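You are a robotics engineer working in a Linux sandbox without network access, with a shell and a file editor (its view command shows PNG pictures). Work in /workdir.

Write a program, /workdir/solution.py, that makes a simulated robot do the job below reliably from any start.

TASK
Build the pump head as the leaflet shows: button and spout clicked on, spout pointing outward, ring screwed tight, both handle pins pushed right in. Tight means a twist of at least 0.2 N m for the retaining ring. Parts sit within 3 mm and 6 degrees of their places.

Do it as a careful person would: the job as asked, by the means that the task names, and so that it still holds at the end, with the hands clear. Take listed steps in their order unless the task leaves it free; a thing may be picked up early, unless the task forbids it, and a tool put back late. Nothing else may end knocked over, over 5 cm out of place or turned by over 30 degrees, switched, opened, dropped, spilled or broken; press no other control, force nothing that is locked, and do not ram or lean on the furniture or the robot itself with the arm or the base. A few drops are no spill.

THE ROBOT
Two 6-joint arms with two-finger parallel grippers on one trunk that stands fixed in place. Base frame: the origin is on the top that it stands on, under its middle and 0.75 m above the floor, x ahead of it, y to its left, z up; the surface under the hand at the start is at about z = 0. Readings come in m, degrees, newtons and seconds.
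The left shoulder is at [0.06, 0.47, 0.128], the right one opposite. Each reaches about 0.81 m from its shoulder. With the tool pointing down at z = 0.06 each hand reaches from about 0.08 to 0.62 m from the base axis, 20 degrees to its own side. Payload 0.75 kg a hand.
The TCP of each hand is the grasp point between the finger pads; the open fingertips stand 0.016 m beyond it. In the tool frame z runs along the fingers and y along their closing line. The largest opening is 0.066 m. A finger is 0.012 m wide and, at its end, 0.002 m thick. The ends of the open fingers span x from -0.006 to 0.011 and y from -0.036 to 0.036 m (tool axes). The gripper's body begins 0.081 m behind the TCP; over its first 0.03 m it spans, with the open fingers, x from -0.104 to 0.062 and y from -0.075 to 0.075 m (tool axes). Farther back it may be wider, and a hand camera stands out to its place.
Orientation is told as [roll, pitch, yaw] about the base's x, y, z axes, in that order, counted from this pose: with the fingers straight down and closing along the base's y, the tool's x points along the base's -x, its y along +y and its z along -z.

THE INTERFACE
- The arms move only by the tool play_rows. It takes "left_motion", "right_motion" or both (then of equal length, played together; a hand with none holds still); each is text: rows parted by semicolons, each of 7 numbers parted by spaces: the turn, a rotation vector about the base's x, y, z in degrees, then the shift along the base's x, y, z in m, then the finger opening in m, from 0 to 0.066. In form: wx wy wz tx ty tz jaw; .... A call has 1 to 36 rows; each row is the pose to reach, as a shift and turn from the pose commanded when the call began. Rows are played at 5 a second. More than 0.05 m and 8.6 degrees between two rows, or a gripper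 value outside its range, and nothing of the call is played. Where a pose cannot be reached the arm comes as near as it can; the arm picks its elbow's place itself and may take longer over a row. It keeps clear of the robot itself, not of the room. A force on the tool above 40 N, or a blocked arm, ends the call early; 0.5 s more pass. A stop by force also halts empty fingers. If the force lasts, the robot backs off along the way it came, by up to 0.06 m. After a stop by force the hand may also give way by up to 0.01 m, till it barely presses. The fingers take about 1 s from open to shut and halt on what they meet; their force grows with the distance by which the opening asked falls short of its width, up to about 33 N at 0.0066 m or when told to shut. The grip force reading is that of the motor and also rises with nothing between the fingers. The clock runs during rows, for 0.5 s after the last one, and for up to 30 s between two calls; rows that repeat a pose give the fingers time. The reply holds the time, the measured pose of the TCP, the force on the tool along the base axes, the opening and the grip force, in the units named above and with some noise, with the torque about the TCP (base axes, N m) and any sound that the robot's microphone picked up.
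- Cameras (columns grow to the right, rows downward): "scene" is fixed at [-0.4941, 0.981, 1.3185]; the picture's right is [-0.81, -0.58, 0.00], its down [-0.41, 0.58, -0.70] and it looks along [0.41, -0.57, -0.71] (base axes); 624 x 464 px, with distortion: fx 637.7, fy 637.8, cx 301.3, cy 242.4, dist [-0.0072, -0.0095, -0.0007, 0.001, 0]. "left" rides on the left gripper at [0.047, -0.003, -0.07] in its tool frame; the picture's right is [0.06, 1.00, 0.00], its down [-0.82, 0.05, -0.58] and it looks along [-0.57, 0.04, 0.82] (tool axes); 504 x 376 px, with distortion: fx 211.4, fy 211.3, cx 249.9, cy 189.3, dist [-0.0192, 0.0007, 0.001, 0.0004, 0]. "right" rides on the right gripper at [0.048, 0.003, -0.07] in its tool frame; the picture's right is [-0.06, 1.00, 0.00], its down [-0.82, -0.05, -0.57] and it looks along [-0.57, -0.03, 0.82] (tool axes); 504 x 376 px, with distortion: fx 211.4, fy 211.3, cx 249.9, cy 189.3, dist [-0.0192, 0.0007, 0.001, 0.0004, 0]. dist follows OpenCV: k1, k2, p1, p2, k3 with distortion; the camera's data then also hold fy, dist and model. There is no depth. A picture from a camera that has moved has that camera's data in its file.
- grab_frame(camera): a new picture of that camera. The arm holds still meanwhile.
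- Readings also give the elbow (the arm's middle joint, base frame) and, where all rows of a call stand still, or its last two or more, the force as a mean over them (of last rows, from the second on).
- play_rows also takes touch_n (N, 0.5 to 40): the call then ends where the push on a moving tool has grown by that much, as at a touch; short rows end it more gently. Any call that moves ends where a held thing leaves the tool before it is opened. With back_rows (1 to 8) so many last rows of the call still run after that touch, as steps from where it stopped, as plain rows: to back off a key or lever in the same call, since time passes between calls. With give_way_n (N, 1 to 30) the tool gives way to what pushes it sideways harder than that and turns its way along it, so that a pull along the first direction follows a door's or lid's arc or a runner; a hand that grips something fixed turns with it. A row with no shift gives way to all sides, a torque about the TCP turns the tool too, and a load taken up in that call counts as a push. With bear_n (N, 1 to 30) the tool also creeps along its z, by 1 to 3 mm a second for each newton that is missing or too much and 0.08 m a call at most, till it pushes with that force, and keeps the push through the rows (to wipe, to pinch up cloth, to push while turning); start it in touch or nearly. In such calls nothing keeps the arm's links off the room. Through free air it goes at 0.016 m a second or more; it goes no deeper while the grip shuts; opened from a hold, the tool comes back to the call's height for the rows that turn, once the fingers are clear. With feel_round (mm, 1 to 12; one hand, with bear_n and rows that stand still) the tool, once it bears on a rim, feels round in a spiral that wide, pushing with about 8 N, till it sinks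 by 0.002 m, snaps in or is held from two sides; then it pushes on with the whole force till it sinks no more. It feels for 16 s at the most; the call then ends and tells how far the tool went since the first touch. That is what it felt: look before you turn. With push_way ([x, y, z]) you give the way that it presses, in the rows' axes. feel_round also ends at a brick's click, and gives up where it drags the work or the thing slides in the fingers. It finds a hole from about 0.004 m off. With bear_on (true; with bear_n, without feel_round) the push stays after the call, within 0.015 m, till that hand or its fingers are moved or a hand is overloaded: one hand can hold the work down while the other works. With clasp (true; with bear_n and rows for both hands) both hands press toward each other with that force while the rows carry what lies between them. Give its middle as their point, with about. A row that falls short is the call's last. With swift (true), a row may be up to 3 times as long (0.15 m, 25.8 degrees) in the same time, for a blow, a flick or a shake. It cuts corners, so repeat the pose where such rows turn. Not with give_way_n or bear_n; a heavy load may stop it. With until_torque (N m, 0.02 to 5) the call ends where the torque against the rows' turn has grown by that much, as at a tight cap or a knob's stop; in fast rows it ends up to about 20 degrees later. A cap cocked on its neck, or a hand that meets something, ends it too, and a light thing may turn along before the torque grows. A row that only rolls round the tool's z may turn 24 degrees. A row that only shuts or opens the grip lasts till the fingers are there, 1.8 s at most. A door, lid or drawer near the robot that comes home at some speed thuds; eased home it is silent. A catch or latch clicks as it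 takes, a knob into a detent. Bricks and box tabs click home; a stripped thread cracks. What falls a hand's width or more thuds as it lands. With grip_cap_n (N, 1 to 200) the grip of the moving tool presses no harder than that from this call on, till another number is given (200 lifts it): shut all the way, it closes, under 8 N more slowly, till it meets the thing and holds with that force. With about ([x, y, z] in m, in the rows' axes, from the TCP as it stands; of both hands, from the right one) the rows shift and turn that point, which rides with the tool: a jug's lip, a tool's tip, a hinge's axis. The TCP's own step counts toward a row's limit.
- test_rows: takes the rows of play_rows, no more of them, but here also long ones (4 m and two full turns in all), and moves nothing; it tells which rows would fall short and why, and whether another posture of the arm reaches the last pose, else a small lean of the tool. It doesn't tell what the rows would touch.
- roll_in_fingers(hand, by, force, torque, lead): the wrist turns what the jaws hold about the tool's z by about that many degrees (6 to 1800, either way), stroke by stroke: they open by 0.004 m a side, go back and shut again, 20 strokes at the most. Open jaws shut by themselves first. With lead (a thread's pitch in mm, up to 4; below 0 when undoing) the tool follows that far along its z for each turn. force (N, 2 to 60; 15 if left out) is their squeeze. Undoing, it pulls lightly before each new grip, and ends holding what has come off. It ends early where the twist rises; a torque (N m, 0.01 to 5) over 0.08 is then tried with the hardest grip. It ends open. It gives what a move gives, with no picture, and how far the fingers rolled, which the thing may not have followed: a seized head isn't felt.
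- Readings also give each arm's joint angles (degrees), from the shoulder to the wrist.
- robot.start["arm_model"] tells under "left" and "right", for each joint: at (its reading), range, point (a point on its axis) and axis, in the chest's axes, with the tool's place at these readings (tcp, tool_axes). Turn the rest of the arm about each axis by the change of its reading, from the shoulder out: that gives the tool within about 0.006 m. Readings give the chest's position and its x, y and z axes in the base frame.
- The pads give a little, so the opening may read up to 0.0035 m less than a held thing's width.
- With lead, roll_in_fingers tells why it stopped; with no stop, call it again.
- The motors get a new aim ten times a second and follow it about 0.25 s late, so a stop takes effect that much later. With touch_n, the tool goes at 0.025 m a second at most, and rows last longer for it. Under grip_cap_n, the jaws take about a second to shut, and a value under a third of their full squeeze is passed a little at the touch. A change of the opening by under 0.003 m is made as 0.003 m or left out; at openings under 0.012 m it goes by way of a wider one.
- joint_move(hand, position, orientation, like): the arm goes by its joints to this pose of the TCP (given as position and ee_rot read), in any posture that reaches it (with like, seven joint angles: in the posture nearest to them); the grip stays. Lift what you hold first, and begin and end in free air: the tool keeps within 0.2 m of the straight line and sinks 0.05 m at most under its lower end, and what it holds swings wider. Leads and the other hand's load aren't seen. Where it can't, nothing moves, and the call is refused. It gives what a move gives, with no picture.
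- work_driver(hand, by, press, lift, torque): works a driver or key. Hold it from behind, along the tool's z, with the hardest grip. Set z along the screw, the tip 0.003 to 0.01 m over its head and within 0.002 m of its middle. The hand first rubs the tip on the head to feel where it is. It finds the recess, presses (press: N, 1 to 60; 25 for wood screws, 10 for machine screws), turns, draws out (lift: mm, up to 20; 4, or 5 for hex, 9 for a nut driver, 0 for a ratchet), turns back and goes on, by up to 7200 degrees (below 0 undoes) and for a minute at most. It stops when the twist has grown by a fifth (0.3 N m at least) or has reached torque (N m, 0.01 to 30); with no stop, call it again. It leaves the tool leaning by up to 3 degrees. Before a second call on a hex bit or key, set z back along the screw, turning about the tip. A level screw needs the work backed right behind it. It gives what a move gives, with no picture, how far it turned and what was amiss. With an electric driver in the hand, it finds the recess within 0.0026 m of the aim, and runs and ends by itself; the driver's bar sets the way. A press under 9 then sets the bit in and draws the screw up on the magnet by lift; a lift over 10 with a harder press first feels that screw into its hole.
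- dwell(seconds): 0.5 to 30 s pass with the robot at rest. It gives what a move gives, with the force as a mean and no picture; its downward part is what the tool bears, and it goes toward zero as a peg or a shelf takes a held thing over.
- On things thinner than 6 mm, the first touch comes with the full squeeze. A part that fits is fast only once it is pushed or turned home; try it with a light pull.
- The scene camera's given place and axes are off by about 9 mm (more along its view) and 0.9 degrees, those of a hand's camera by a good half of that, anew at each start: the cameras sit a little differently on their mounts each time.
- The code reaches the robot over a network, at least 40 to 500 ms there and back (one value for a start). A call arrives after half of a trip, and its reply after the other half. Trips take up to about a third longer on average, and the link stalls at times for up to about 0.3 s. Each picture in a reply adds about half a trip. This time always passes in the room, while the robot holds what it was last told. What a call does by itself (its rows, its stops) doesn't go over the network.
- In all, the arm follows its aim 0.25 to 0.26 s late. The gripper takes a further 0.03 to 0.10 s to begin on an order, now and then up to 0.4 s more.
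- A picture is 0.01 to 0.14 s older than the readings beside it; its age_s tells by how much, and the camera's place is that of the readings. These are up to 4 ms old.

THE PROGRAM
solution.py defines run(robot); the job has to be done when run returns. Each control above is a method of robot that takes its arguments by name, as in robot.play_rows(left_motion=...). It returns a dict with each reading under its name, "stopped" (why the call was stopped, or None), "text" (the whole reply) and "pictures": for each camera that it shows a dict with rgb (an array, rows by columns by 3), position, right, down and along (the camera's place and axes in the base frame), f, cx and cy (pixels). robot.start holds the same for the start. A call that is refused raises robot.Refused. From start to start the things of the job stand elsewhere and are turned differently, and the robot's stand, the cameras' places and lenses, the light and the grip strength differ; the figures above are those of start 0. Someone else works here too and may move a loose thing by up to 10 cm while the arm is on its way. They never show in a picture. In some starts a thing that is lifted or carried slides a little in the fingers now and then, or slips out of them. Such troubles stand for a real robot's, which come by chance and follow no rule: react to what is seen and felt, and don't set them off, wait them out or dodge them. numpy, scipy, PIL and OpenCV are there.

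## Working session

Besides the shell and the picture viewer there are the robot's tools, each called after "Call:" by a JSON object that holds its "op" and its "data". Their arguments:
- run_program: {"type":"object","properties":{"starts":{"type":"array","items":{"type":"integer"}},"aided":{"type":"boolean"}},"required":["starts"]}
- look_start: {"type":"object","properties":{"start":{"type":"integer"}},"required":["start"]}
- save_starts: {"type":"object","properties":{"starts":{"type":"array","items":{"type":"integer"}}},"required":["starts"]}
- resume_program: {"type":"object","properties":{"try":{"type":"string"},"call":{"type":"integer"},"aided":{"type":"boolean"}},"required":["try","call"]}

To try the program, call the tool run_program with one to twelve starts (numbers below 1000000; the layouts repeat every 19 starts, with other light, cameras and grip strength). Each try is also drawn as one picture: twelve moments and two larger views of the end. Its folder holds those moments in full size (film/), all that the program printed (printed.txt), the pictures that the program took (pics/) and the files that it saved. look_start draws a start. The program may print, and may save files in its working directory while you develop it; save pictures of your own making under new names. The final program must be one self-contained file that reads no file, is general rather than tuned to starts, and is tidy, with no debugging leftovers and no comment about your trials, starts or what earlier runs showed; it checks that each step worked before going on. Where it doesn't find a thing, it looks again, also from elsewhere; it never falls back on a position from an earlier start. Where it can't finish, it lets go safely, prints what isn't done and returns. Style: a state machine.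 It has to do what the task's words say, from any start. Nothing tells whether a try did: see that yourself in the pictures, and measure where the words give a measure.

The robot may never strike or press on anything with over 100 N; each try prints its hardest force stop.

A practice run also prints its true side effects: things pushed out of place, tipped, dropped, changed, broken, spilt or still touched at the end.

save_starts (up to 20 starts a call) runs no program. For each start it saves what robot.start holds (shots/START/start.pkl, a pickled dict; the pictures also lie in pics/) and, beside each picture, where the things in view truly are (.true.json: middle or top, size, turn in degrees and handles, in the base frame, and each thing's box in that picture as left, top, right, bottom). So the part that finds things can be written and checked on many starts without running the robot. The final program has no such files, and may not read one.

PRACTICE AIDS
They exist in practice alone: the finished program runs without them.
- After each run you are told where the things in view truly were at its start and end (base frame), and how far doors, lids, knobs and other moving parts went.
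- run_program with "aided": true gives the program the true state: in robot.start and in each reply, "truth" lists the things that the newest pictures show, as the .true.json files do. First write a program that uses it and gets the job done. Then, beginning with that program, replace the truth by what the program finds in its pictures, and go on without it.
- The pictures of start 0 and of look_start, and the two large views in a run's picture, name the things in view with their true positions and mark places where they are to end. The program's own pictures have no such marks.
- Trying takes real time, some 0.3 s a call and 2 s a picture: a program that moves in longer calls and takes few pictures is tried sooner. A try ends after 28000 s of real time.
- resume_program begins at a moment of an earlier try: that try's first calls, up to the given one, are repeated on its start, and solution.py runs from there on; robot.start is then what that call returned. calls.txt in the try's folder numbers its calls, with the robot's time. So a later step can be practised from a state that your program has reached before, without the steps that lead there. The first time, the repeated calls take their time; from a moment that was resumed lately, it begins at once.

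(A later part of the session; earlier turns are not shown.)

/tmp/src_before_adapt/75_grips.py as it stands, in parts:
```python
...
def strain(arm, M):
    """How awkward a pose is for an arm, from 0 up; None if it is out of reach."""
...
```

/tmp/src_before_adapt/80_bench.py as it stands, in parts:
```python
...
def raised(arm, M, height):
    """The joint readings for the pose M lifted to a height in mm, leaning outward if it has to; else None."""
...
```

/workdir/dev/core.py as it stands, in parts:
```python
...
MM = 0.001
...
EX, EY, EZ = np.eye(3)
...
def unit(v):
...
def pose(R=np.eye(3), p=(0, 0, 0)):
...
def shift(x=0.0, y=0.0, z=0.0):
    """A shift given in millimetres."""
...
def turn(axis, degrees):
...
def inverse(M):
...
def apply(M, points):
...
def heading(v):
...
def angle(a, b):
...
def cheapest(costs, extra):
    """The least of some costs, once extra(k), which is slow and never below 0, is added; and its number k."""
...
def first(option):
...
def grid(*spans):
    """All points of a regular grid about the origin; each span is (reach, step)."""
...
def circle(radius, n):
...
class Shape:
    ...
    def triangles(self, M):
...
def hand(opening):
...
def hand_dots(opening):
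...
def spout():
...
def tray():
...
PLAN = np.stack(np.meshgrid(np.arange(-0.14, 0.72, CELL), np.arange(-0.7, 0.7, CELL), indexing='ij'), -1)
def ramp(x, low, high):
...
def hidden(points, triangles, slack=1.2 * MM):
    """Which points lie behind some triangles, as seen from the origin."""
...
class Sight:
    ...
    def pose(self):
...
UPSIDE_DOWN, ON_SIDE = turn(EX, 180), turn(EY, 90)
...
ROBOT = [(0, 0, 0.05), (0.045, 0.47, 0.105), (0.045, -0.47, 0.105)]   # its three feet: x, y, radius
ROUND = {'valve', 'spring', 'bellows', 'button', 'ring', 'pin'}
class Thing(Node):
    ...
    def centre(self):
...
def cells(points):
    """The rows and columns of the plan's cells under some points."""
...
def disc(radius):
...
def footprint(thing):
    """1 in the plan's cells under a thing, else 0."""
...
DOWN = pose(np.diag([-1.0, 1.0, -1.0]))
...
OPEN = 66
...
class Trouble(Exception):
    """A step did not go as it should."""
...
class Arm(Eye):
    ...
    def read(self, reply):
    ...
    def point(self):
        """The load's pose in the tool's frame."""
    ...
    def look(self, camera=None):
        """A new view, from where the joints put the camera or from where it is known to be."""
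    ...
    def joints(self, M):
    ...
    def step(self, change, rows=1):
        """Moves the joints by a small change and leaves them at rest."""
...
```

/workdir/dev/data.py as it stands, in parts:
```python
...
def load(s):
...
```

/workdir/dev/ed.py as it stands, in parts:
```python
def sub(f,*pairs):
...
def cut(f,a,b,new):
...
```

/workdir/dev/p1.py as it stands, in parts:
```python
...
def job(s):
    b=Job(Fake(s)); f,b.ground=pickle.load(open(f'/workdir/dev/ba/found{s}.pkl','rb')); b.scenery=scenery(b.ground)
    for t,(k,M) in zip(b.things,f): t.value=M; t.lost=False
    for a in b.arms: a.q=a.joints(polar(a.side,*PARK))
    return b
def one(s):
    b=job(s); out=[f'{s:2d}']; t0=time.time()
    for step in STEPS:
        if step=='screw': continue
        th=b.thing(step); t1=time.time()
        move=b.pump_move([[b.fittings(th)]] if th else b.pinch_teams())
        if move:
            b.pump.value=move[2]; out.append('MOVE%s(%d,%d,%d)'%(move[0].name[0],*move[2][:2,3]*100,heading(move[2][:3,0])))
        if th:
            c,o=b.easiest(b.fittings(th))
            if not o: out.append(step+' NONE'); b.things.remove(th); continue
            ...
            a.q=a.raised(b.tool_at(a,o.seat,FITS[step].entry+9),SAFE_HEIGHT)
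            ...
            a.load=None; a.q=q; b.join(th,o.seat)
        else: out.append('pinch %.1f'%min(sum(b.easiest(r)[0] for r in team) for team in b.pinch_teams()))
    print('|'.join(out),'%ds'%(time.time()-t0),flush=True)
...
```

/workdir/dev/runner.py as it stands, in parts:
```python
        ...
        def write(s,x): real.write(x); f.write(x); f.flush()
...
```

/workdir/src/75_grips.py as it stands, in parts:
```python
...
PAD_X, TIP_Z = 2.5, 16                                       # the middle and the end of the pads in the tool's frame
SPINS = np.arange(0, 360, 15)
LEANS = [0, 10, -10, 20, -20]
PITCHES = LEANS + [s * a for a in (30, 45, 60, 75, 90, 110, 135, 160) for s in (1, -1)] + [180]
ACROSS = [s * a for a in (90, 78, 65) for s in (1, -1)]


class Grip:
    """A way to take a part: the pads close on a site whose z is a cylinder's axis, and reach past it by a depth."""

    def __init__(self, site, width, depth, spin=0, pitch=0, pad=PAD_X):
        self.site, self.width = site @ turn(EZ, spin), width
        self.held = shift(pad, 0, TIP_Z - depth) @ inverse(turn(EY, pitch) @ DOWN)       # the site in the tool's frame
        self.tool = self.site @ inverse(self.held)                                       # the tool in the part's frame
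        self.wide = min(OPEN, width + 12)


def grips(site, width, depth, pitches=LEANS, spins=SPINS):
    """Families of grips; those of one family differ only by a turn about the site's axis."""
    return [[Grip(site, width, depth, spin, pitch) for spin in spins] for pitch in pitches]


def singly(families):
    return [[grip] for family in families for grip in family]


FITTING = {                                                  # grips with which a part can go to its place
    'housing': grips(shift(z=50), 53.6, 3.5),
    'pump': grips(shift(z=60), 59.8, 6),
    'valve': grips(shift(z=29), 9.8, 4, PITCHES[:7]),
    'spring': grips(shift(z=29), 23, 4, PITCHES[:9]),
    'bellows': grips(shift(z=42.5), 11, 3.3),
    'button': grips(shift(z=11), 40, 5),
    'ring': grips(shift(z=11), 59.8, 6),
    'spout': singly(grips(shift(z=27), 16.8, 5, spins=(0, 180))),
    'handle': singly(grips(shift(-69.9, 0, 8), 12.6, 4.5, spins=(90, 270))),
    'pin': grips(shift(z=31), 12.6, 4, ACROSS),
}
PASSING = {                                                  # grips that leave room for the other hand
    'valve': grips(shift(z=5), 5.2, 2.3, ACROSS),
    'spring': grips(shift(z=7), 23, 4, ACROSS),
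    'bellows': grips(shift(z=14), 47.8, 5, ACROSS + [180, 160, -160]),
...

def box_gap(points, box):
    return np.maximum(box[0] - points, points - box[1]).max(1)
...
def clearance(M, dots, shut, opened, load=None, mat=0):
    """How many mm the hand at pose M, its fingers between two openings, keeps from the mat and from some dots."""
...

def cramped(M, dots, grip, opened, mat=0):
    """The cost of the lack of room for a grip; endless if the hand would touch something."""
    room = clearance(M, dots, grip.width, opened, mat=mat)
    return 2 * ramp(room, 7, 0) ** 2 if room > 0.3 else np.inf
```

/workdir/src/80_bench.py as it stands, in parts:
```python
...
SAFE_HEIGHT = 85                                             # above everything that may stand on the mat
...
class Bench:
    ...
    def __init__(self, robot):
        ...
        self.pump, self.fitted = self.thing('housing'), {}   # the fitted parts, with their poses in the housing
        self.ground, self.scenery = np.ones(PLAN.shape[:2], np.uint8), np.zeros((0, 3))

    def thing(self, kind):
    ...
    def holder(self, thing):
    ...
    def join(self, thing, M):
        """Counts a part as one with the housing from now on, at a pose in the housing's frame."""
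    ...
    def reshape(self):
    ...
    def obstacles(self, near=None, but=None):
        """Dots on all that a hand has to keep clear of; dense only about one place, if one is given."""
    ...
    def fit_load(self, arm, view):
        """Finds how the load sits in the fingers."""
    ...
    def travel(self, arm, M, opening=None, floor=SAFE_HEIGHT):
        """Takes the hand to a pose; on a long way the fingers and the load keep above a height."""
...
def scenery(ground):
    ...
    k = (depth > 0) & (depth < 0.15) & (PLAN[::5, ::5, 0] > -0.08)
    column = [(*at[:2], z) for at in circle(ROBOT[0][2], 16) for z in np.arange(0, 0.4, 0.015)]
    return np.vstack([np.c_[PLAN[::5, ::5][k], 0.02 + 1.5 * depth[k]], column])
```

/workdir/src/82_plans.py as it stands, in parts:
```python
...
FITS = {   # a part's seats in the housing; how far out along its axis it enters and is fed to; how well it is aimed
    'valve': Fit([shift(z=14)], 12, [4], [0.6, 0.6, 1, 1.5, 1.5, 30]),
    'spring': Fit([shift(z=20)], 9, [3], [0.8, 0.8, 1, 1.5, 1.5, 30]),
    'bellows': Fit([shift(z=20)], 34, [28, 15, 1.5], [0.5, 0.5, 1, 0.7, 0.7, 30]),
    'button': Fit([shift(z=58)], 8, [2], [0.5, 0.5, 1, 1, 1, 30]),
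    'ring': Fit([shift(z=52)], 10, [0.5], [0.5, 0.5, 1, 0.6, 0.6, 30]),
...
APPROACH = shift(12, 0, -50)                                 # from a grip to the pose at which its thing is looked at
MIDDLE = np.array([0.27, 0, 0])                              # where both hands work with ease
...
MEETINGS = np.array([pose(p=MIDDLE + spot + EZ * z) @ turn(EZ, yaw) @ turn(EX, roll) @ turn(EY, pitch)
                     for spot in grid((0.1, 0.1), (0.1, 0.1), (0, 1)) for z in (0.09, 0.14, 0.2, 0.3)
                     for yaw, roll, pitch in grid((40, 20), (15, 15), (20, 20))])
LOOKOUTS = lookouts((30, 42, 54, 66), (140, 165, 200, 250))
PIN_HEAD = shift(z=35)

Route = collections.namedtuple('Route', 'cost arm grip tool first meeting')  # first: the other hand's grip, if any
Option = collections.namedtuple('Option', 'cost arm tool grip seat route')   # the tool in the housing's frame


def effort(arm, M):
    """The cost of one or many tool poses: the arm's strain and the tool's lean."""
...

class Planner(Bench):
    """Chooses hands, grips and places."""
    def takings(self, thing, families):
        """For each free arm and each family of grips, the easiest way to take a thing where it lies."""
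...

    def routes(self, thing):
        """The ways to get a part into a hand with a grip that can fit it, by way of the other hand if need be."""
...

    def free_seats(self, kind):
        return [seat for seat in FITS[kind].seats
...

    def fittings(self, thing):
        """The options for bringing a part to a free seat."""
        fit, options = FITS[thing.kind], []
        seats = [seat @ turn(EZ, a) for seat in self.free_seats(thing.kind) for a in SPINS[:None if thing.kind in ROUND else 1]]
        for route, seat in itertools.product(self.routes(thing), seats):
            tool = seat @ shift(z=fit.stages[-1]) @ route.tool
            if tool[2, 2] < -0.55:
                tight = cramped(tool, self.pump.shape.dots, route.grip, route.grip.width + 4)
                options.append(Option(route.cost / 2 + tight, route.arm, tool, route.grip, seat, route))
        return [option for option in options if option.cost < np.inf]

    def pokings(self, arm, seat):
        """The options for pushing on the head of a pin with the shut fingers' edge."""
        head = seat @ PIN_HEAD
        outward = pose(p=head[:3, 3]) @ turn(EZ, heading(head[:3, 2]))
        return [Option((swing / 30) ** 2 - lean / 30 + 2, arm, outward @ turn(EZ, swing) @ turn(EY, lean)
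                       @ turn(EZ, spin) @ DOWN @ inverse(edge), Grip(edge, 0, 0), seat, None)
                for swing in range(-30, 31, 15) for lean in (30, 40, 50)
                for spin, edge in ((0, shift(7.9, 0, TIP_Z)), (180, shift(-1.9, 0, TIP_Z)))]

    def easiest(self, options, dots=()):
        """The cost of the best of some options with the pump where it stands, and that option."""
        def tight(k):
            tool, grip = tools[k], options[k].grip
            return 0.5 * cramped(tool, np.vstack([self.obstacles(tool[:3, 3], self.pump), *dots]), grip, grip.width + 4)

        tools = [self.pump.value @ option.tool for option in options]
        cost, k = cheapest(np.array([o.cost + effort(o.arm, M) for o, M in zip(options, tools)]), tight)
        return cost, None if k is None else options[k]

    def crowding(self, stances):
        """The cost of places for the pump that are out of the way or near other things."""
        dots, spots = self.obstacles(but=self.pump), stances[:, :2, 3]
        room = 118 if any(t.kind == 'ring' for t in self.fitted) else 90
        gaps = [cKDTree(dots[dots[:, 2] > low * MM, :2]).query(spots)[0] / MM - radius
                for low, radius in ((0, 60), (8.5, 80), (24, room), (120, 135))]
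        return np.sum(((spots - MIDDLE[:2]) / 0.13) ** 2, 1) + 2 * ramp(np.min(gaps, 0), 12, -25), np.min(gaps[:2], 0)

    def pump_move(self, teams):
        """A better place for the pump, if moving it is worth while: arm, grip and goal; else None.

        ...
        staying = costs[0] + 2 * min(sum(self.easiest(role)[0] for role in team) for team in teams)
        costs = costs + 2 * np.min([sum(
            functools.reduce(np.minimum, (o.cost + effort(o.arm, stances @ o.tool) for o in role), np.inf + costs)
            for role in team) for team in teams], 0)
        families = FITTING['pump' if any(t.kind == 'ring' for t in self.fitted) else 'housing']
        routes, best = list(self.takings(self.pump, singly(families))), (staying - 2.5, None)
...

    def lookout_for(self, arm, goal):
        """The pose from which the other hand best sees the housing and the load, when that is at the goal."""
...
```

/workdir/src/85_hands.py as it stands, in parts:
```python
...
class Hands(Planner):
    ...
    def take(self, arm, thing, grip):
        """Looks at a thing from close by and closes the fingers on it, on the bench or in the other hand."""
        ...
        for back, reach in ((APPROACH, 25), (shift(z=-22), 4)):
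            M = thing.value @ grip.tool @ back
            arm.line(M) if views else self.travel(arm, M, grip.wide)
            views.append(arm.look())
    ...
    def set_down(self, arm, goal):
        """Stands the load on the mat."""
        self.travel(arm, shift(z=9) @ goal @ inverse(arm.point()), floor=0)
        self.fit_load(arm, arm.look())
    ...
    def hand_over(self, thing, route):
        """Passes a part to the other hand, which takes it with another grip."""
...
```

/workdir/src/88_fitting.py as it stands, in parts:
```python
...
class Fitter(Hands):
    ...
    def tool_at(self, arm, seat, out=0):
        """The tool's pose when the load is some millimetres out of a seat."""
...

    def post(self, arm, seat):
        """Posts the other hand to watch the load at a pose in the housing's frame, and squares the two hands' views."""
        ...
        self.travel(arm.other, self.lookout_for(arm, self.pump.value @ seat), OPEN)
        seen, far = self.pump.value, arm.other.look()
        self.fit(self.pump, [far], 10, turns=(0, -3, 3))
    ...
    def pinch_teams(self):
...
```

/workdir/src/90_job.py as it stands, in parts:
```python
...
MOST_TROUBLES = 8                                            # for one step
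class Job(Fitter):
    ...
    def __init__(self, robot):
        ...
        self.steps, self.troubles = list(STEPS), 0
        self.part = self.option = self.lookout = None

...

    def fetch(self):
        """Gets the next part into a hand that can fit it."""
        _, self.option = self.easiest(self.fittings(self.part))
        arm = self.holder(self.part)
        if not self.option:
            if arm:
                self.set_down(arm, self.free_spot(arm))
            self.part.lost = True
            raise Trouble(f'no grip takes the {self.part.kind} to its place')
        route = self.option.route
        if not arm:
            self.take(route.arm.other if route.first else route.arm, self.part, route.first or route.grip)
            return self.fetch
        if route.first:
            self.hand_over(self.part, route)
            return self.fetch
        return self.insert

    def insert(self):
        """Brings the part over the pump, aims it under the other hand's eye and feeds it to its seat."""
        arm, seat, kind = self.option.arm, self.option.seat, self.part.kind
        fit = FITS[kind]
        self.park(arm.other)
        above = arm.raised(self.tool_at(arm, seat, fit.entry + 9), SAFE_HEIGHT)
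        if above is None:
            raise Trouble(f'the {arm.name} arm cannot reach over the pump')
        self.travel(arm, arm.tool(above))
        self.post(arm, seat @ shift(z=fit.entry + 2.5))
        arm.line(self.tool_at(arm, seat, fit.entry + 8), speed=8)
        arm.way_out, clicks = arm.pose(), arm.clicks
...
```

View /workdir/v/a.png

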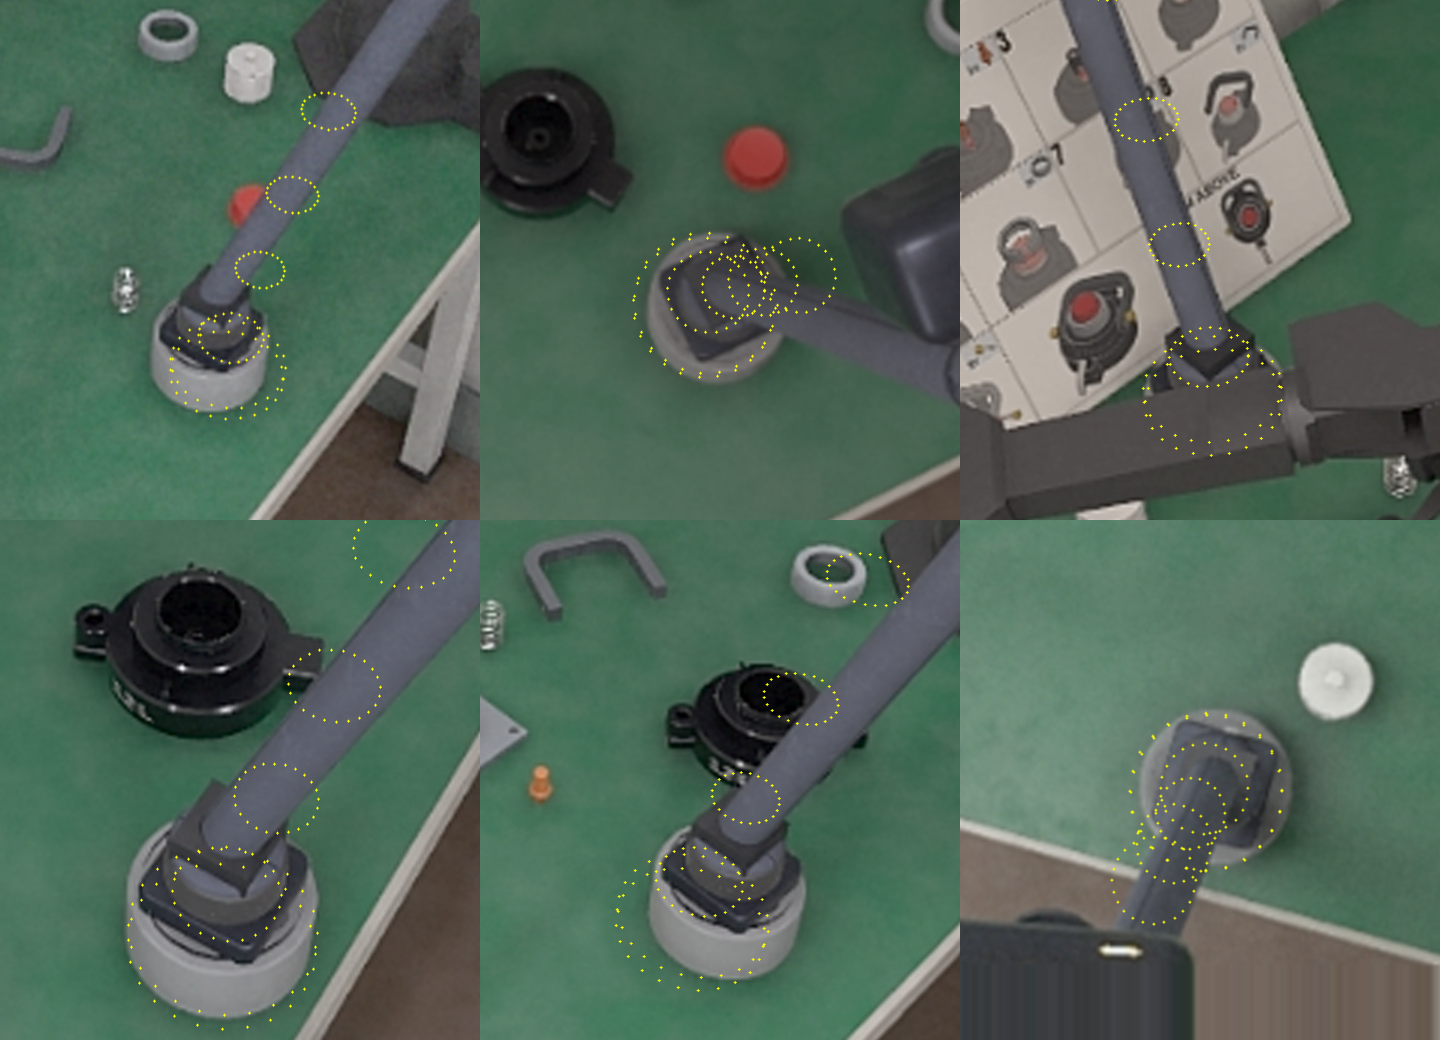

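```bash
cd /workdir; export OMP_NUM_THREADS=1 OPENBLAS_NUM_THREADS=1; python3 - <<'EOF'
import sys; sys.path.insert(0,'/workdir/dev')
from ed import *
cut('75_grips.py','SPINS =','def box_gap','''SPINS = np.arange(0, 360, 15)


class Grip:
    """A way to take a part: the pads close on a site whose z is a cylinder's axis, and reach past it by a depth."""

    def __init__(self, site, width, depth, spin=0, pitch=0, pad=PAD_X):
        self.site, self.width = site @ turn(EZ, spin), width
        self.held = shift(pad, 0, TIP_Z - depth) @ inverse(turn(EY, pitch) @ DOWN)       # the site in the tool's frame
        self.tool = self.site @ inverse(self.held)                                       # the tool in the part's frame
        self.wide = np.clip(width + 9, 13.5, OPEN)


def grips(site, width, depth, pitches=(0, 10, 20), spins=SPINS):
    """Families of grips, pitched either way; those of one family differ only by a turn about the site's axis."""
    pitches = sorted({sign * pitch for pitch in pitches for sign in (1, -1)} - {-180})
    return [[Grip(site, width, depth, spin, pitch) for spin in spins] for pitch in pitches]


def singly(families):
    return [[grip] for family in families for grip in family]


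def flanks(site, width, depth, spin=90, pitches=(90,)):
    """Grips from the flat sides of the spout."""
    return singly(grips(site, width, depth, pitches, [side + a for side in (spin, spin + 180) for a in (0, -12, 12)]))


FITTING = {                                                  # grips with which a part can go to its place
    'housing': grips(shift(z=50), 53.6, 3.5),
    'pump': grips(shift(z=60), 59.8, 6),
    'valve': grips(shift(z=29), 9.8, 4, (0, 10, 20, 30)),
    'spring': grips(shift(z=29), 23, 4, (0, 10, 20, 30)),
    'bellows': grips(shift(z=42.5), 11, 3.3),
    'button': grips(shift(z=11), 40, 5),
    'ring': grips(shift(z=11), 59.8, 6),
    'spout': singly(grips(shift(z=27), 16.8, 5, spins=(0, 180))),
    'handle': singly(grips(shift(-69.9, 0, 8), 12.6, 4.5, spins=(90, 270))),
    'pin': grips(shift(z=31), 12.6, 3, (65, 78, 90)),
}
SHIFTING = {                                                 # grips with which it can be laid elsewhere or passed on
    'valve': grips(shift(z=5), 5.2, 2.3, (65, 90, 115, 180)) + grips(shift(z=26), 9.8, 3, (45, 75, 105)),
    'spring': grips(shift(z=7), 23, 4, (65, 90, 115)) + grips(shift(z=27), 23, 4, (45,)),
    'bellows': grips(shift(z=14), 47.8, 5, (65, 90, 115, 160, 180)) + grips(shift(z=28), 47.8, 4, (0, 30, 40, 48, 54)),
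    'button': grips(shift(z=8), 41, 4, (135, 155, 180)) + grips(shift(z=11), 40, 4, (30, 40, 50)),
    'ring': grips(shift(z=8), 59.8, 4, (135, 155, 180)) + grips(shift(z=11), 59.8, 4, (30, 40, 50)),
    'spout': sum((flanks(shift(x, 0, 26.8) @ ON_SIDE, 8.6, 2.7) for x in (19, 26, 31)), [])
             + flanks(shift(45, 0, 15) @ turn(EY, -19), 8.6, 2.7) + flanks(shift(z=5), 9.4, 3)
             + flanks(shift(z=17.5) @ ON_SIDE, 35, 3),
    'handle': singly(grips(shift(-69.9, 0, 8), 12.6, 4, (35, 50), (90, 270)))
              + singly(sum((grips(shift(-30, y, 8), 12.6, 4, (0, 20, 40), (0, 180)) for y in (47.7, -47.7)), [])),
    'pin': grips(shift(z=31), 12.6, 4, (0, 45)) + grips(shift(z=7), 4.4, 2, (65, 90, 115, 180)),
}


''')
cut('75_grips.py','def cramped(',None,'''def cramped(M, dots, grip, opened, mat=0):
    """The cost of the lack of room for a grip; endless if the hand would run into something."""
    room = clearance(M, dots, grip.width, opened, mat=mat)
    return 2 * ramp(room, 7, 0) ** 2 + 3 * ramp(room, 0.5, -1) if room > -1 else np.inf
''')
sub('80_bench.py',("""    column = [(*at[:2], z) for at in circle(ROBOT[0][2], 16) for z in np.arange(0, 0.4, 0.015)]
    return np.vstack([np.c_[PLAN[::5, ::5][k], 0.02 + 1.5 * depth[k]], column])""",
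"""    column = [circle(np.interp(z, (0.065, 0.12), (0.05, 0.02)), 16) + z * EZ for z in np.arange(0, 0.4, 0.015)]
    return np.vstack([np.c_[PLAN[::5, ::5][k], 0.02 + 1.5 * depth[k]], *column])"""))
sub('82_plans.py',("(140, 165, 200, 250)","(140, 165, 200, 245, 300)"),
("""Route = collections.namedtuple('Route', 'cost arm grip tool first meeting')  # first: the other hand's grip, if any
Option = collections.namedtuple('Option', 'cost arm tool grip seat route')   # the tool in the housing's frame
""","""Route = collections.namedtuple('Route', 'cost arm grip tool first meeting')        # first: the other hand's grip, if any
Option = collections.namedtuple('Option', 'cost arm grip tool above seat route')   # poses in the housing's frame
"""),
("""class Planner(Bench):""","""def price(option, stances):
    \"\"\"The cost of an option with the pump at one or many poses.\"\"\"
    return option.cost + effort(option.arm, stances @ option.tool) + 0.3 * option.arm.strain(stances @ option.above)


class Planner(Bench):"""))
cut('82_plans.py','    def routes(self','    def free_seats','''    def holds(self, thing, families):
        """The ways to have a thing in a hand with a grip of some families, the easiest first."""
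        arm = self.holder(thing)
        if arm:
            return [Route(0, arm, arm.grip, inverse(arm.point()), None, None) for f in families if arm.grip in f]
        return sorted(self.takings(thing, families), key=first)

    def passing(self, giving, grips):
        """The easiest way for the other hand to take a part over with one of some grips, or None."""
        giver, taker, dots = giving.arm, giving.arm.other, self.obstacles()
        fingers, best = apply(giving.tool, hand_dots(round(giving.grip.width + 6))), None
        for grip in grips:
            a, b = giving.tool[:3, 2], grip.tool[:3, 2]
            room = min(clearance(grip.tool @ back, fingers, grip.width, grip.wide, mat=-1000)
                       for back in (np.eye(4), APPROACH)) if angle(a, b) > 70 else 0
            least = 4 + giving.cost + 3 * ramp(room, 8, 2) + (angle(b, -EZ) / 25) ** 2
            if room > 2 and (best is None or least < best.cost - 1):
                across = unit(b - a) * giver.side
                up = unit(np.cross(across, np.cross(0.01 * giving.tool[:3, 0] - a - b, across)))
                X = MEETINGS @ inverse(pose(np.c_[np.cross(across, up), across, up], grip.site[:3, 3]))
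                hands = (giver, X @ giving.tool), (taker, X @ grip.tool), (taker, X @ grip.tool @ APPROACH)
                over_pump = ramp(np.linalg.norm(X[:, :2, 3] - self.pump.value[:2, 3], axis=1), 0.13, 0.06)
                cost, k = cheapest(sum(arm.strain(M) for arm, M in hands) + 6 * X[:, 2, 3] + over_pump, lambda k: max(
                    0 if clearance(M[k], dots, 0, OPEN) > 25 else np.inf for _, M in hands))
                if k is not None and (best is None or least + cost < best.cost):
                    best = Route(least + cost, taker, grip, grip.tool, giving.grip, X[k])
        return best

''')
cut('82_plans.py','    def fittings(self','    def crowding','''    def fittings(self, thing):
        """The options for bringing a part to a free seat: at once, or else by way of the other hand."""
        options = self.seatings(thing, self.holds(thing, FITTING[thing.kind]))
        if all(option.cost + (angle(option.tool[:3, 2], -EZ) / 25) ** 2 > 3 for option in options):
            givings = self.holds(thing, SHIFTING[thing.kind] + FITTING[thing.kind])
            for family in FITTING[thing.kind]:
                routes = filter(None, (self.passing(giving, family) for giving in givings))
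                options += self.seatings(thing, sorted(itertools.islice(routes, 4), key=first)[:2])
        return options

    def seatings(self, thing, routes):
        fit, options, spins = FITS[thing.kind], [], SPINS if thing.kind in ROUND else [0]
        for route, seat, spin in itertools.product(routes, self.free_seats(thing.kind), spins):
            seat = seat @ turn(EZ, spin)
            tool, outside = seat @ shift(z=fit.stages[-1]) @ route.tool, seat @ shift(z=fit.entry + 9)
            if tool[2, 2] < -0.55:
                cost = route.cost / 2 + cramped(tool, self.pump.shape.dots, route.grip, route.grip.width + 4)
                above = shift(z=SAFE_HEIGHT + 6 - outside[2, 3] / MM) @ outside @ route.tool
                options.append(Option(cost, route.arm, route.grip, tool, above, seat, route))
        return [option for option in options if option.cost < np.inf]

    def pokings(self, arm, seat):
        """The options for pushing on the head of a pin with an edge of the shut fingers."""
        head, options = seat @ PIN_HEAD, []
        for swing, lean, (spin, x) in itertools.product(range(-30, 31, 15), (30, 40, 50), ((0, 7.9), (180, -1.9))):
            edge = shift(x, 0, TIP_Z)
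            tool = (pose(p=head[:3, 3]) @ turn(EZ, heading(head[:3, 2]) + swing) @ turn(EY, lean) @ turn(EZ, spin)
                    @ DOWN @ inverse(edge))
            above = pose(p=0.03 * head[:3, 2] + 0.05 * EZ) @ tool
            options.append(Option((swing / 30) ** 2 + (50 - lean) / 30, arm, Grip(edge, 0, 0), tool, above, seat, None))
        return options

    def easiest(self, options):
        """The cost of the best of some options with the pump where it stands, and that option."""
        def hindrance(k):
            option = options[k]
            M = self.pump.value @ option.tool
            tight = 0.5 * cramped(M, self.obstacles(M[:3, 3], self.pump), option.grip, option.grip.width + 4)
            return tight + (0.5 * max(0, self.lookout_for(option)[0] - 1.6) if option.route and tight < np.inf else 0)

        cost, k = cheapest(np.array([price(option, self.pump.value) for option in options]), hindrance)
        return cost, None if k is None else options[k]

''')
sub('82_plans.py',("""        costs = costs + 2 * np.min([sum(
            functools.reduce(np.minimum, (o.cost + effort(o.arm, stances @ o.tool) for o in role), np.inf + costs)
            for role in team) for team in teams], 0)
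""","""        costs = costs + 2 * np.min([sum(functools.reduce(np.minimum, (price(o, stances) for o in role), np.inf + costs)
                                        for role in team) for team in teams], 0)
"""))
cut('82_plans.py','    def lookout_for',None,'''    def lookout_for(self, option):
        """The cost of the pose from which the other hand best sees a part about to enter its seat, and that pose."""
        part, watcher, around = self.part.shape, option.arm.other, self.pump.dots()
        goal = self.pump.value @ option.seat @ shift(z=FITS[self.part.kind].entry + 2.5)
        M, target = goal @ option.route.tool, apply(goal, part.centre * [0, 0, 0.5])
        around = around[np.linalg.norm(around - target, axis=1) < 0.02 + part.radius]
        marks = np.vstack([apply(goal, part.dots[part.few]), around[np.linspace(0, len(around) - 1, 140).astype(int)]])
        covers = np.vstack([hand(round(option.grip.width)).triangles(M), part.triangles(goal),
                            self.pump.shape.triangles(self.pump.value)])
        worker = [apply(N, hand_dots(OPEN)) for N in (M, self.pump.value @ option.tool, self.pump.value @ option.above)]
        dots = np.vstack([self.obstacles(target), *worker])
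        poses = pose(p=target) @ LOOKOUTS
        cameras = (poses @ watcher.mount.value)[:, :3, 3]

        def unseen(k):
            if clearance(poses[k], dots, OPEN, OPEN) < 12:
                return np.inf
            seen = (~hidden(marks - cameras[k], covers - cameras[k])).reshape(2, -1).mean(1)
            return -0.7 * np.log(np.clip(seen / 0.35, 0.01, 1)).sum()

        blur = np.linalg.norm(cameras - target, axis=1) / (0.4 + abs(unit(cameras - target) @ M[:3, 1]))
        cost, k = cheapest(0.3 * watcher.strain(poses) + np.log(blur / 0.1), unseen)
        return cost, None if k is None else poses[k]

    def free_spot(self, arm):
        """A pose in which to lay the load on the bare mat, tilted as it is held, where it is easy to take again."""
        M, shape, dots = arm.pose() @ arm.point(), arm.load.shape, self.obstacles()
        M[:3, 3] -= apply(M, shape.centre) * [1, 1, 0] + apply(M, shape.corners)[:, 2].min() * EZ
        steps = grid((0.15, 0.03), (0.21, 0.03), (0, 1))
        spots = MIDDLE + 0.15 * arm.side * EY + steps
        free = cKDTree(dots[:, :2]).query(spots[:, :2])[0] - shape.radius
        costs = np.sum((steps / 0.12) ** 2, 1) + 10 * ramp(free, 0.05, 0) + arm.strain(np.array([pose(DOWN[:3, :3], p) for p in spots]))
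        goals = np.array([pose(p=spot) @ turn(EZ, yaw) @ M for spot in spots for yaw in range(0, 360, 30)])
        tools = goals @ inverse(arm.point())
        _, k = cheapest(np.repeat(costs, 12) + arm.strain(tools), lambda k: cramped(tools[k], dots, arm.grip, OPEN, -100))
        if k is None:
            raise Trouble(f'there is no free spot for the {arm.load.kind}')
        return goals[k]
''')
sub('80_bench.py',("        self.ground, self.scenery = np.ones","        self.part = None                                     # the part whose turn it is\n        self.ground, self.scenery = np.ones"))
sub('90_job.py',("self.part = self.option = self.lookout = None","self.option = self.lookout = None"))
cut('90_job.py','    def fetch(self)','    def insert(self)','''    def fetch(self):
        """Gets the next part into a hand that can fit it."""
        _, self.option = self.easiest(self.fittings(self.part))
        if not self.option:
            return self.relay
        route = self.option.route
        if not self.holder(self.part):
            self.take(route.arm.other if route.first else route.arm, self.part, route.first or route.grip)
            return self.fetch
        if route.first:
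            self.hand_over(self.part, route)
            return self.fetch
        return self.insert

    def relay(self):
        """Lays a part that cannot be fitted from where it is in an easier place."""
        self.troubles += 1
        holds = self.holds(self.part, SHIFTING[self.part.kind] + FITTING[self.part.kind])
        if not holds or self.troubles > MOST_TROUBLES:
            self.part.lost = not self.holder(self.part)
            raise Trouble(f'no grip brings the {self.part.kind} to its place')
        arm = holds[0].arm
        if not arm.load:
            self.take(arm, self.part, holds[0].grip)
        self.set_down(arm, self.free_spot(arm))
        self.fit(self.part, [arm.look()])
        return self.choose

''')
sub('90_job.py',("""        above = arm.raised(self.tool_at(arm, seat, fit.entry + 9), SAFE_HEIGHT)
        if above is None:
            raise Trouble(f'the {arm.name} arm cannot reach over the pump')
        self.travel(arm, arm.tool(above))
        self.post(arm, seat @ shift(z=fit.entry + 2.5))
""","""        self.travel(arm, self.pump.value @ self.option.above)
        self.post(self.option)
"""))
cut('88_fitting.py','    def post(self','        seen, far =','''    def post(self, option):
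        """Posts the other hand to watch the load go to its seat, and squares the two hands' views of the pump."""
        arm, own = option.arm, option.arm.look()
        self.fit_load(arm, own)
        self.fit(self.pump, [own], 25)
        _, M = self.lookout_for(option)
        if M is None:
            raise Trouble(f'the {arm.other.name} hand finds no place to look on')
        self.travel(arm.other, M, OPEN)
''')
sub('85_hands.py',("""        M = thing.value @ grip.tool
        if clearance(M, self.obstacles(M[:3, 3], thing), grip.width, grip.wide, mat=-5) < -2:""",
"""        M, tray = thing.value @ grip.tool, self.thing('tray')
        if not giver and not tray.lost and cv2.dilate(footprint(tray), disc(0.02))[cells(M[:3, 3])]:
            self.fit(tray, views, 4, [0])
        if clearance(M, self.obstacles(M[:3, 3], thing), grip.width, grip.wide, mat=-5) < -2:"""),
("self.travel(arm, shift(z=9) @ goal @ inverse(arm.point()), floor=0)","self.travel(arm, shift(z=9) @ goal @ inverse(arm.point()), floor=0 if arm.load is self.pump else 40)"))
EOF
python3 build.py; cd dev; python3 - <<'EOF'
s=open('p1.py').read()
i=s.index("        th=b.thing(step)"); j=s.index("        else: out.append('pinch")
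s=s[:i]+'''        th=b.part=b.thing(step)
        for k in range(2):
            move=b.pump_move([[b.fittings(th)]] if th else b.pinch_teams())
            if move:
                b.pump.value=move[2]; out.append('M%s(%d,%d,%d)'%(move[0].name[0],*move[2][:2,3]*100,heading(move[2][:3,0])))
            if not th: break
            c,o=b.easiest(b.fittings(th))
            if o: break
            h=b.holds(th,SHIFTING[step]+FITTING[step])
            if not h: break
            a=h[0].arm; q=a.q; a.load,a.grip,a.held=th,h[0].grip,h[0].grip.held; a.q=a.joints(th.value@a.grip.tool); th.value=b.free_spot(a); a.load=None; a.q=q
            out.append('RELAY%s %.1f (%d,%d)'%(a.name[0],h[0].cost,*th.centre()[:2]*100))
        if th:
            if not o: out.append(step+' NONE'); b.things.remove(th); continue
            out.append('%s %s%s %.1f w%.1f'%(step[:3],o.arm.name[0],'*%d,%d'%tuple(o.route.first.site[[0,2],3]/MM) if o.route.first else '',c,b.lookout_for(o)[0]))
            b.join(th,o.seat)
'''+s[j:]
open('p1.py','w').write(s)
EOF
timeout 550 python3 p1.py 2>&1 | tail -22
```

```text
 0|val l 0.6 w1.2|spr r 3.6 w0.9|bel r 2.3 w0.6|but r 2.9 w0.7|rin r 2.5 w1.1|Ml(27,0,-149)|spo r*0,5 4.2 w1.4|han r 2.3 w1.7|pin l 1.5 w1.4|Ml(27,0,-30)|pin l 1.0 w0.9|pinch 5.4 14s
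 1|val l 0.9 w1.0|spr l 1.1 w1.3|bel r 1.9 w0.8|but r 1.8 w0.9|Ml(27,0,119)|rin r 1.3 w1.4|spo r*31,26 4.1 w0.6|han r 1.0 w0.9|pin l 1.2 w0.5|Mr(27,0,29)|pin l 1.5 w2.0|pinch 5.4 14s
 3|val l 0.9 w1.1|spr l 1.0 w1.3|bel l 1.6 w0.5|RELAYr 1.9 (27,-15)|but r 1.8 w0.8|rin r 2.9 w1.5|spo l 1.4 w0.6|Ml(25,0,59)|han r 0.8 w0.7|pin l 1.8 w1.0|pin l 2.0 w0.6|Ml(25,0,180)|pinch 4.9 12s
 2|val l 1.8 w1.2|spr l 1.2 w1.2|bel r 1.0 w1.2|but r 1.8 w0.7|rin r 1.6 w1.2|spo r*45,15 5.1 w0.8|han r 1.5 w0.7|pin l 1.3 w2.2|Ml(27,2,150)|pin l 1.1 w1.1|pinch 5.3 14s
 4|val l 0.7 w1.1|spr l 0.9 w1.2|bel r 1.2 w0.7|but r 1.0 w0.9|rin r 1.5 w1.4|spo r*31,26 4.8 w0.6|han r 0.9 w0.9|pin l 1.1 w0.9|Ml(25,2,29)|pin l 1.3 w2.0|pinch 5.7 15s
 5|val l 0.7 w1.0|spr l 1.0 w1.5|RELAYr 1.8 (18,-15)|bel r 0.9 w1.1|but r 1.0 w0.8|rin r 1.5 w1.2|spo r*0,5 4.2 w1.0|Ml(27,0,59)|han r 0.9 w0.7|pin l 1.5 w1.5|pin l 2.2 w0.6|Ml(27,0,180)|pinch 4.9 19s
 6|val l 1.8 w1.0|spr l 1.0 w1.3|bel l 1.3 w0.5|but r 1.8 w0.8|Ml(27,0,119)|rin r 1.2 w1.3|spo r*31,26 4.8 w0.6|han r 1.0 w0.9|pin l 1.2 w0.6|Mr(27,0,-30)|pin l 1.2 w0.9|pinch 5.4 15s
 7|Mr(19,-10,-59)|val r 0.6 w1.0|spr l 2.5 w1.2|bel r 0.9 w0.7|but r 0.8 w0.9|rin r 3.1 w1.2|spo r*0,5 3.5 w1.0|Mr(19,-10,90)|han r 0.8 w0.8|pin r 1.5 w0.9|Mr(19,-10,180)|pin r 1.1 w1.6|pinch 6.8 14s
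 8|val r 1.0 w1.1|spr l 1.7 w1.4|bel r 1.0 w0.5|but r 0.9 w0.8|rin r 2.2 w1.4|Mr(25,-2,-120)|spo r*0,5 4.6 w2.8|han r 2.1 w1.8|pin l 1.8 w0.8|Mr(25,0,-30)|pin l 1.3 w1.1|pinch 5.7 22s
 9|val r 0.9 w1.1|spr l 2.4 w1.5|RELAYr 4.4 (30,-15)|bel r 0.8 w0.4|RELAYl 4.0 (27,15)|but l 1.7 w0.8|rin l 2.8 w1.1|Mr(25,0,119)|spo l*0,5 4.5 w2.6|Ml(25,0,-120)|han l 3.0 w0.9|pin NONE|pin r 2.4 w0.7|Ml(25,0,0)|pinch 4.9 24s
10|val l 0.9 w1.1|spr l 1.1 w1.2|bel l 1.6 w0.8|but r 1.5 w1.0|rin r 2.5 w1.5|spo l 1.9 w1.8|han r 1.1 w1.7|pin l 0.9 w1.0|Ml(25,2,29)|pin l 1.4 w2.0|pinch 5.7 20s
11|val l 0.7 w1.0|spr l 0.8 w1.3|bel l 1.6 w1.0|but l 1.7 w0.9|rin r 2.6 w1.2|spo r*31,26 5.5 w2.3|Ml(27,0,59)|han r 0.9 w0.7|pin l 1.5 w1.1|pin l 2.2 w0.6|Ml(27,0,180)|pinch 4.9 19s
13|Mr(19,-10,0)|val r 1.5 w1.4|spr r 0.8 w1.5|bel r 0.7 w0.9|but r 0.7 w1.0|rin r 2.6 w1.5|spo r*45,15 3.6 w0.7|Mr(21,-10,59)|han r 0.8 w0.7|pin r 2.1 w0.6|Mr(25,-10,150)|pin r 1.3 w2.1|Mr(31,-10,0)|pinch 5.0 13s
12|val l 1.8 w1.0|spr l 1.3 w1.2|bel l 0.7 w1.0|but r 1.0 w0.8|rin r 1.6 w1.2|Ml(25,0,-120)|spo r*0,5 3.9 w2.4|Ml(25,0,59)|han r 0.9 w0.7|pin l 1.5 w1.0|pin l 1.9 w0.6|Ml(25,0,180)|pinch 4.9 24s
14|val r 1.0 w1.4|spr l 1.5 w1.4|bel r 2.1 w0.6|but r 1.7 w0.8|rin r 3.3 w1.1|spo r*0,5 4.6 w0.6|Ml(27,0,59)|han r 1.0 w0.7|pin l 1.3 w1.5|pin l 2.2 w0.6|Ml(27,0,180)|pinch 4.9 20s
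15|val r*0,5 4.8 w1.4|spr l 2.9 w1.3|bel l 1.6 w0.6|but r 1.0 w1.3|rin r 2.5 w1.6|spo r*31,26 4.4 w1.4|Ml(27,0,59)|han r 0.9 w0.7|pin l 1.5 w1.5|pin l 2.3 w0.6|Ml(27,0,180)|pinch 4.9 22s
16|val l 0.6 w1.0|spr l 0.9 w1.5|bel l 0.9 w0.8|but r 1.0 w0.8|rin r 2.4 w1.5|spo r*31,26 4.2 w0.6|Ml(25,0,59)|han r 1.1 w0.6|pin l 1.6 w1.0|pin l 2.1 w0.6|Ml(25,0,180)|pinch 4.9 17s
17|val l 0.7 w1.1|spr l 1.1 w1.2|bel r 1.7 w0.6|but l 1.4 w0.7|rin r 2.5 w1.1|Ml(25,0,-120)|spo r*45,15 4.5 w2.8|Ml(25,0,59)|han r 1.0 w0.7|pin l 1.5 w1.0|pin l 1.9 w0.6|Ml(25,0,180)|pinch 4.9 19s
18|val l 1.4 w1.1|spr l 0.9 w1.3|bel l 1.0 w0.9|Ml(27,0,180)|but r 0.7 w0.8|rin r 1.5 w1.2|spo l 0.9 w1.0|han r 1.6 w1.8|pin l 1.4 w1.6|Ml(27,0,-30)|pin l 1.3 w0.9|pinch 5.4 19s
```

```bash
cd /workdir; ls; wc -l src/*.py; cat solution.py; ls runs | tail -5
```

```text
build.py
dev
pics
runs
shots
show_all.py
solution.py
src
start0
v
    18 src/00_head.py
    82 src/10_poses.py
    95 src/20_mesh.py
    73 src/30_models.py
   163 src/40_views.py
   131 src/50_fit.py
   202 src/55_search.py
    62 src/60_kinematics.py
   115 src/65_eye.py
   230 src/70_arm.py
    82 src/75_grips.py
   202 src/80_bench.py
   190 src/82_plans.py
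    64 src/85_hands.py
   156 src/88_fitting.py
   189 src/90_job.py
  2054 total
import sys; sys.path.insert(0,'/workdir/dev')
from runner import go
def run(robot): go(robot,pics=1)
028_start4
029_start4
030_start4
031_start4
032_start4
```

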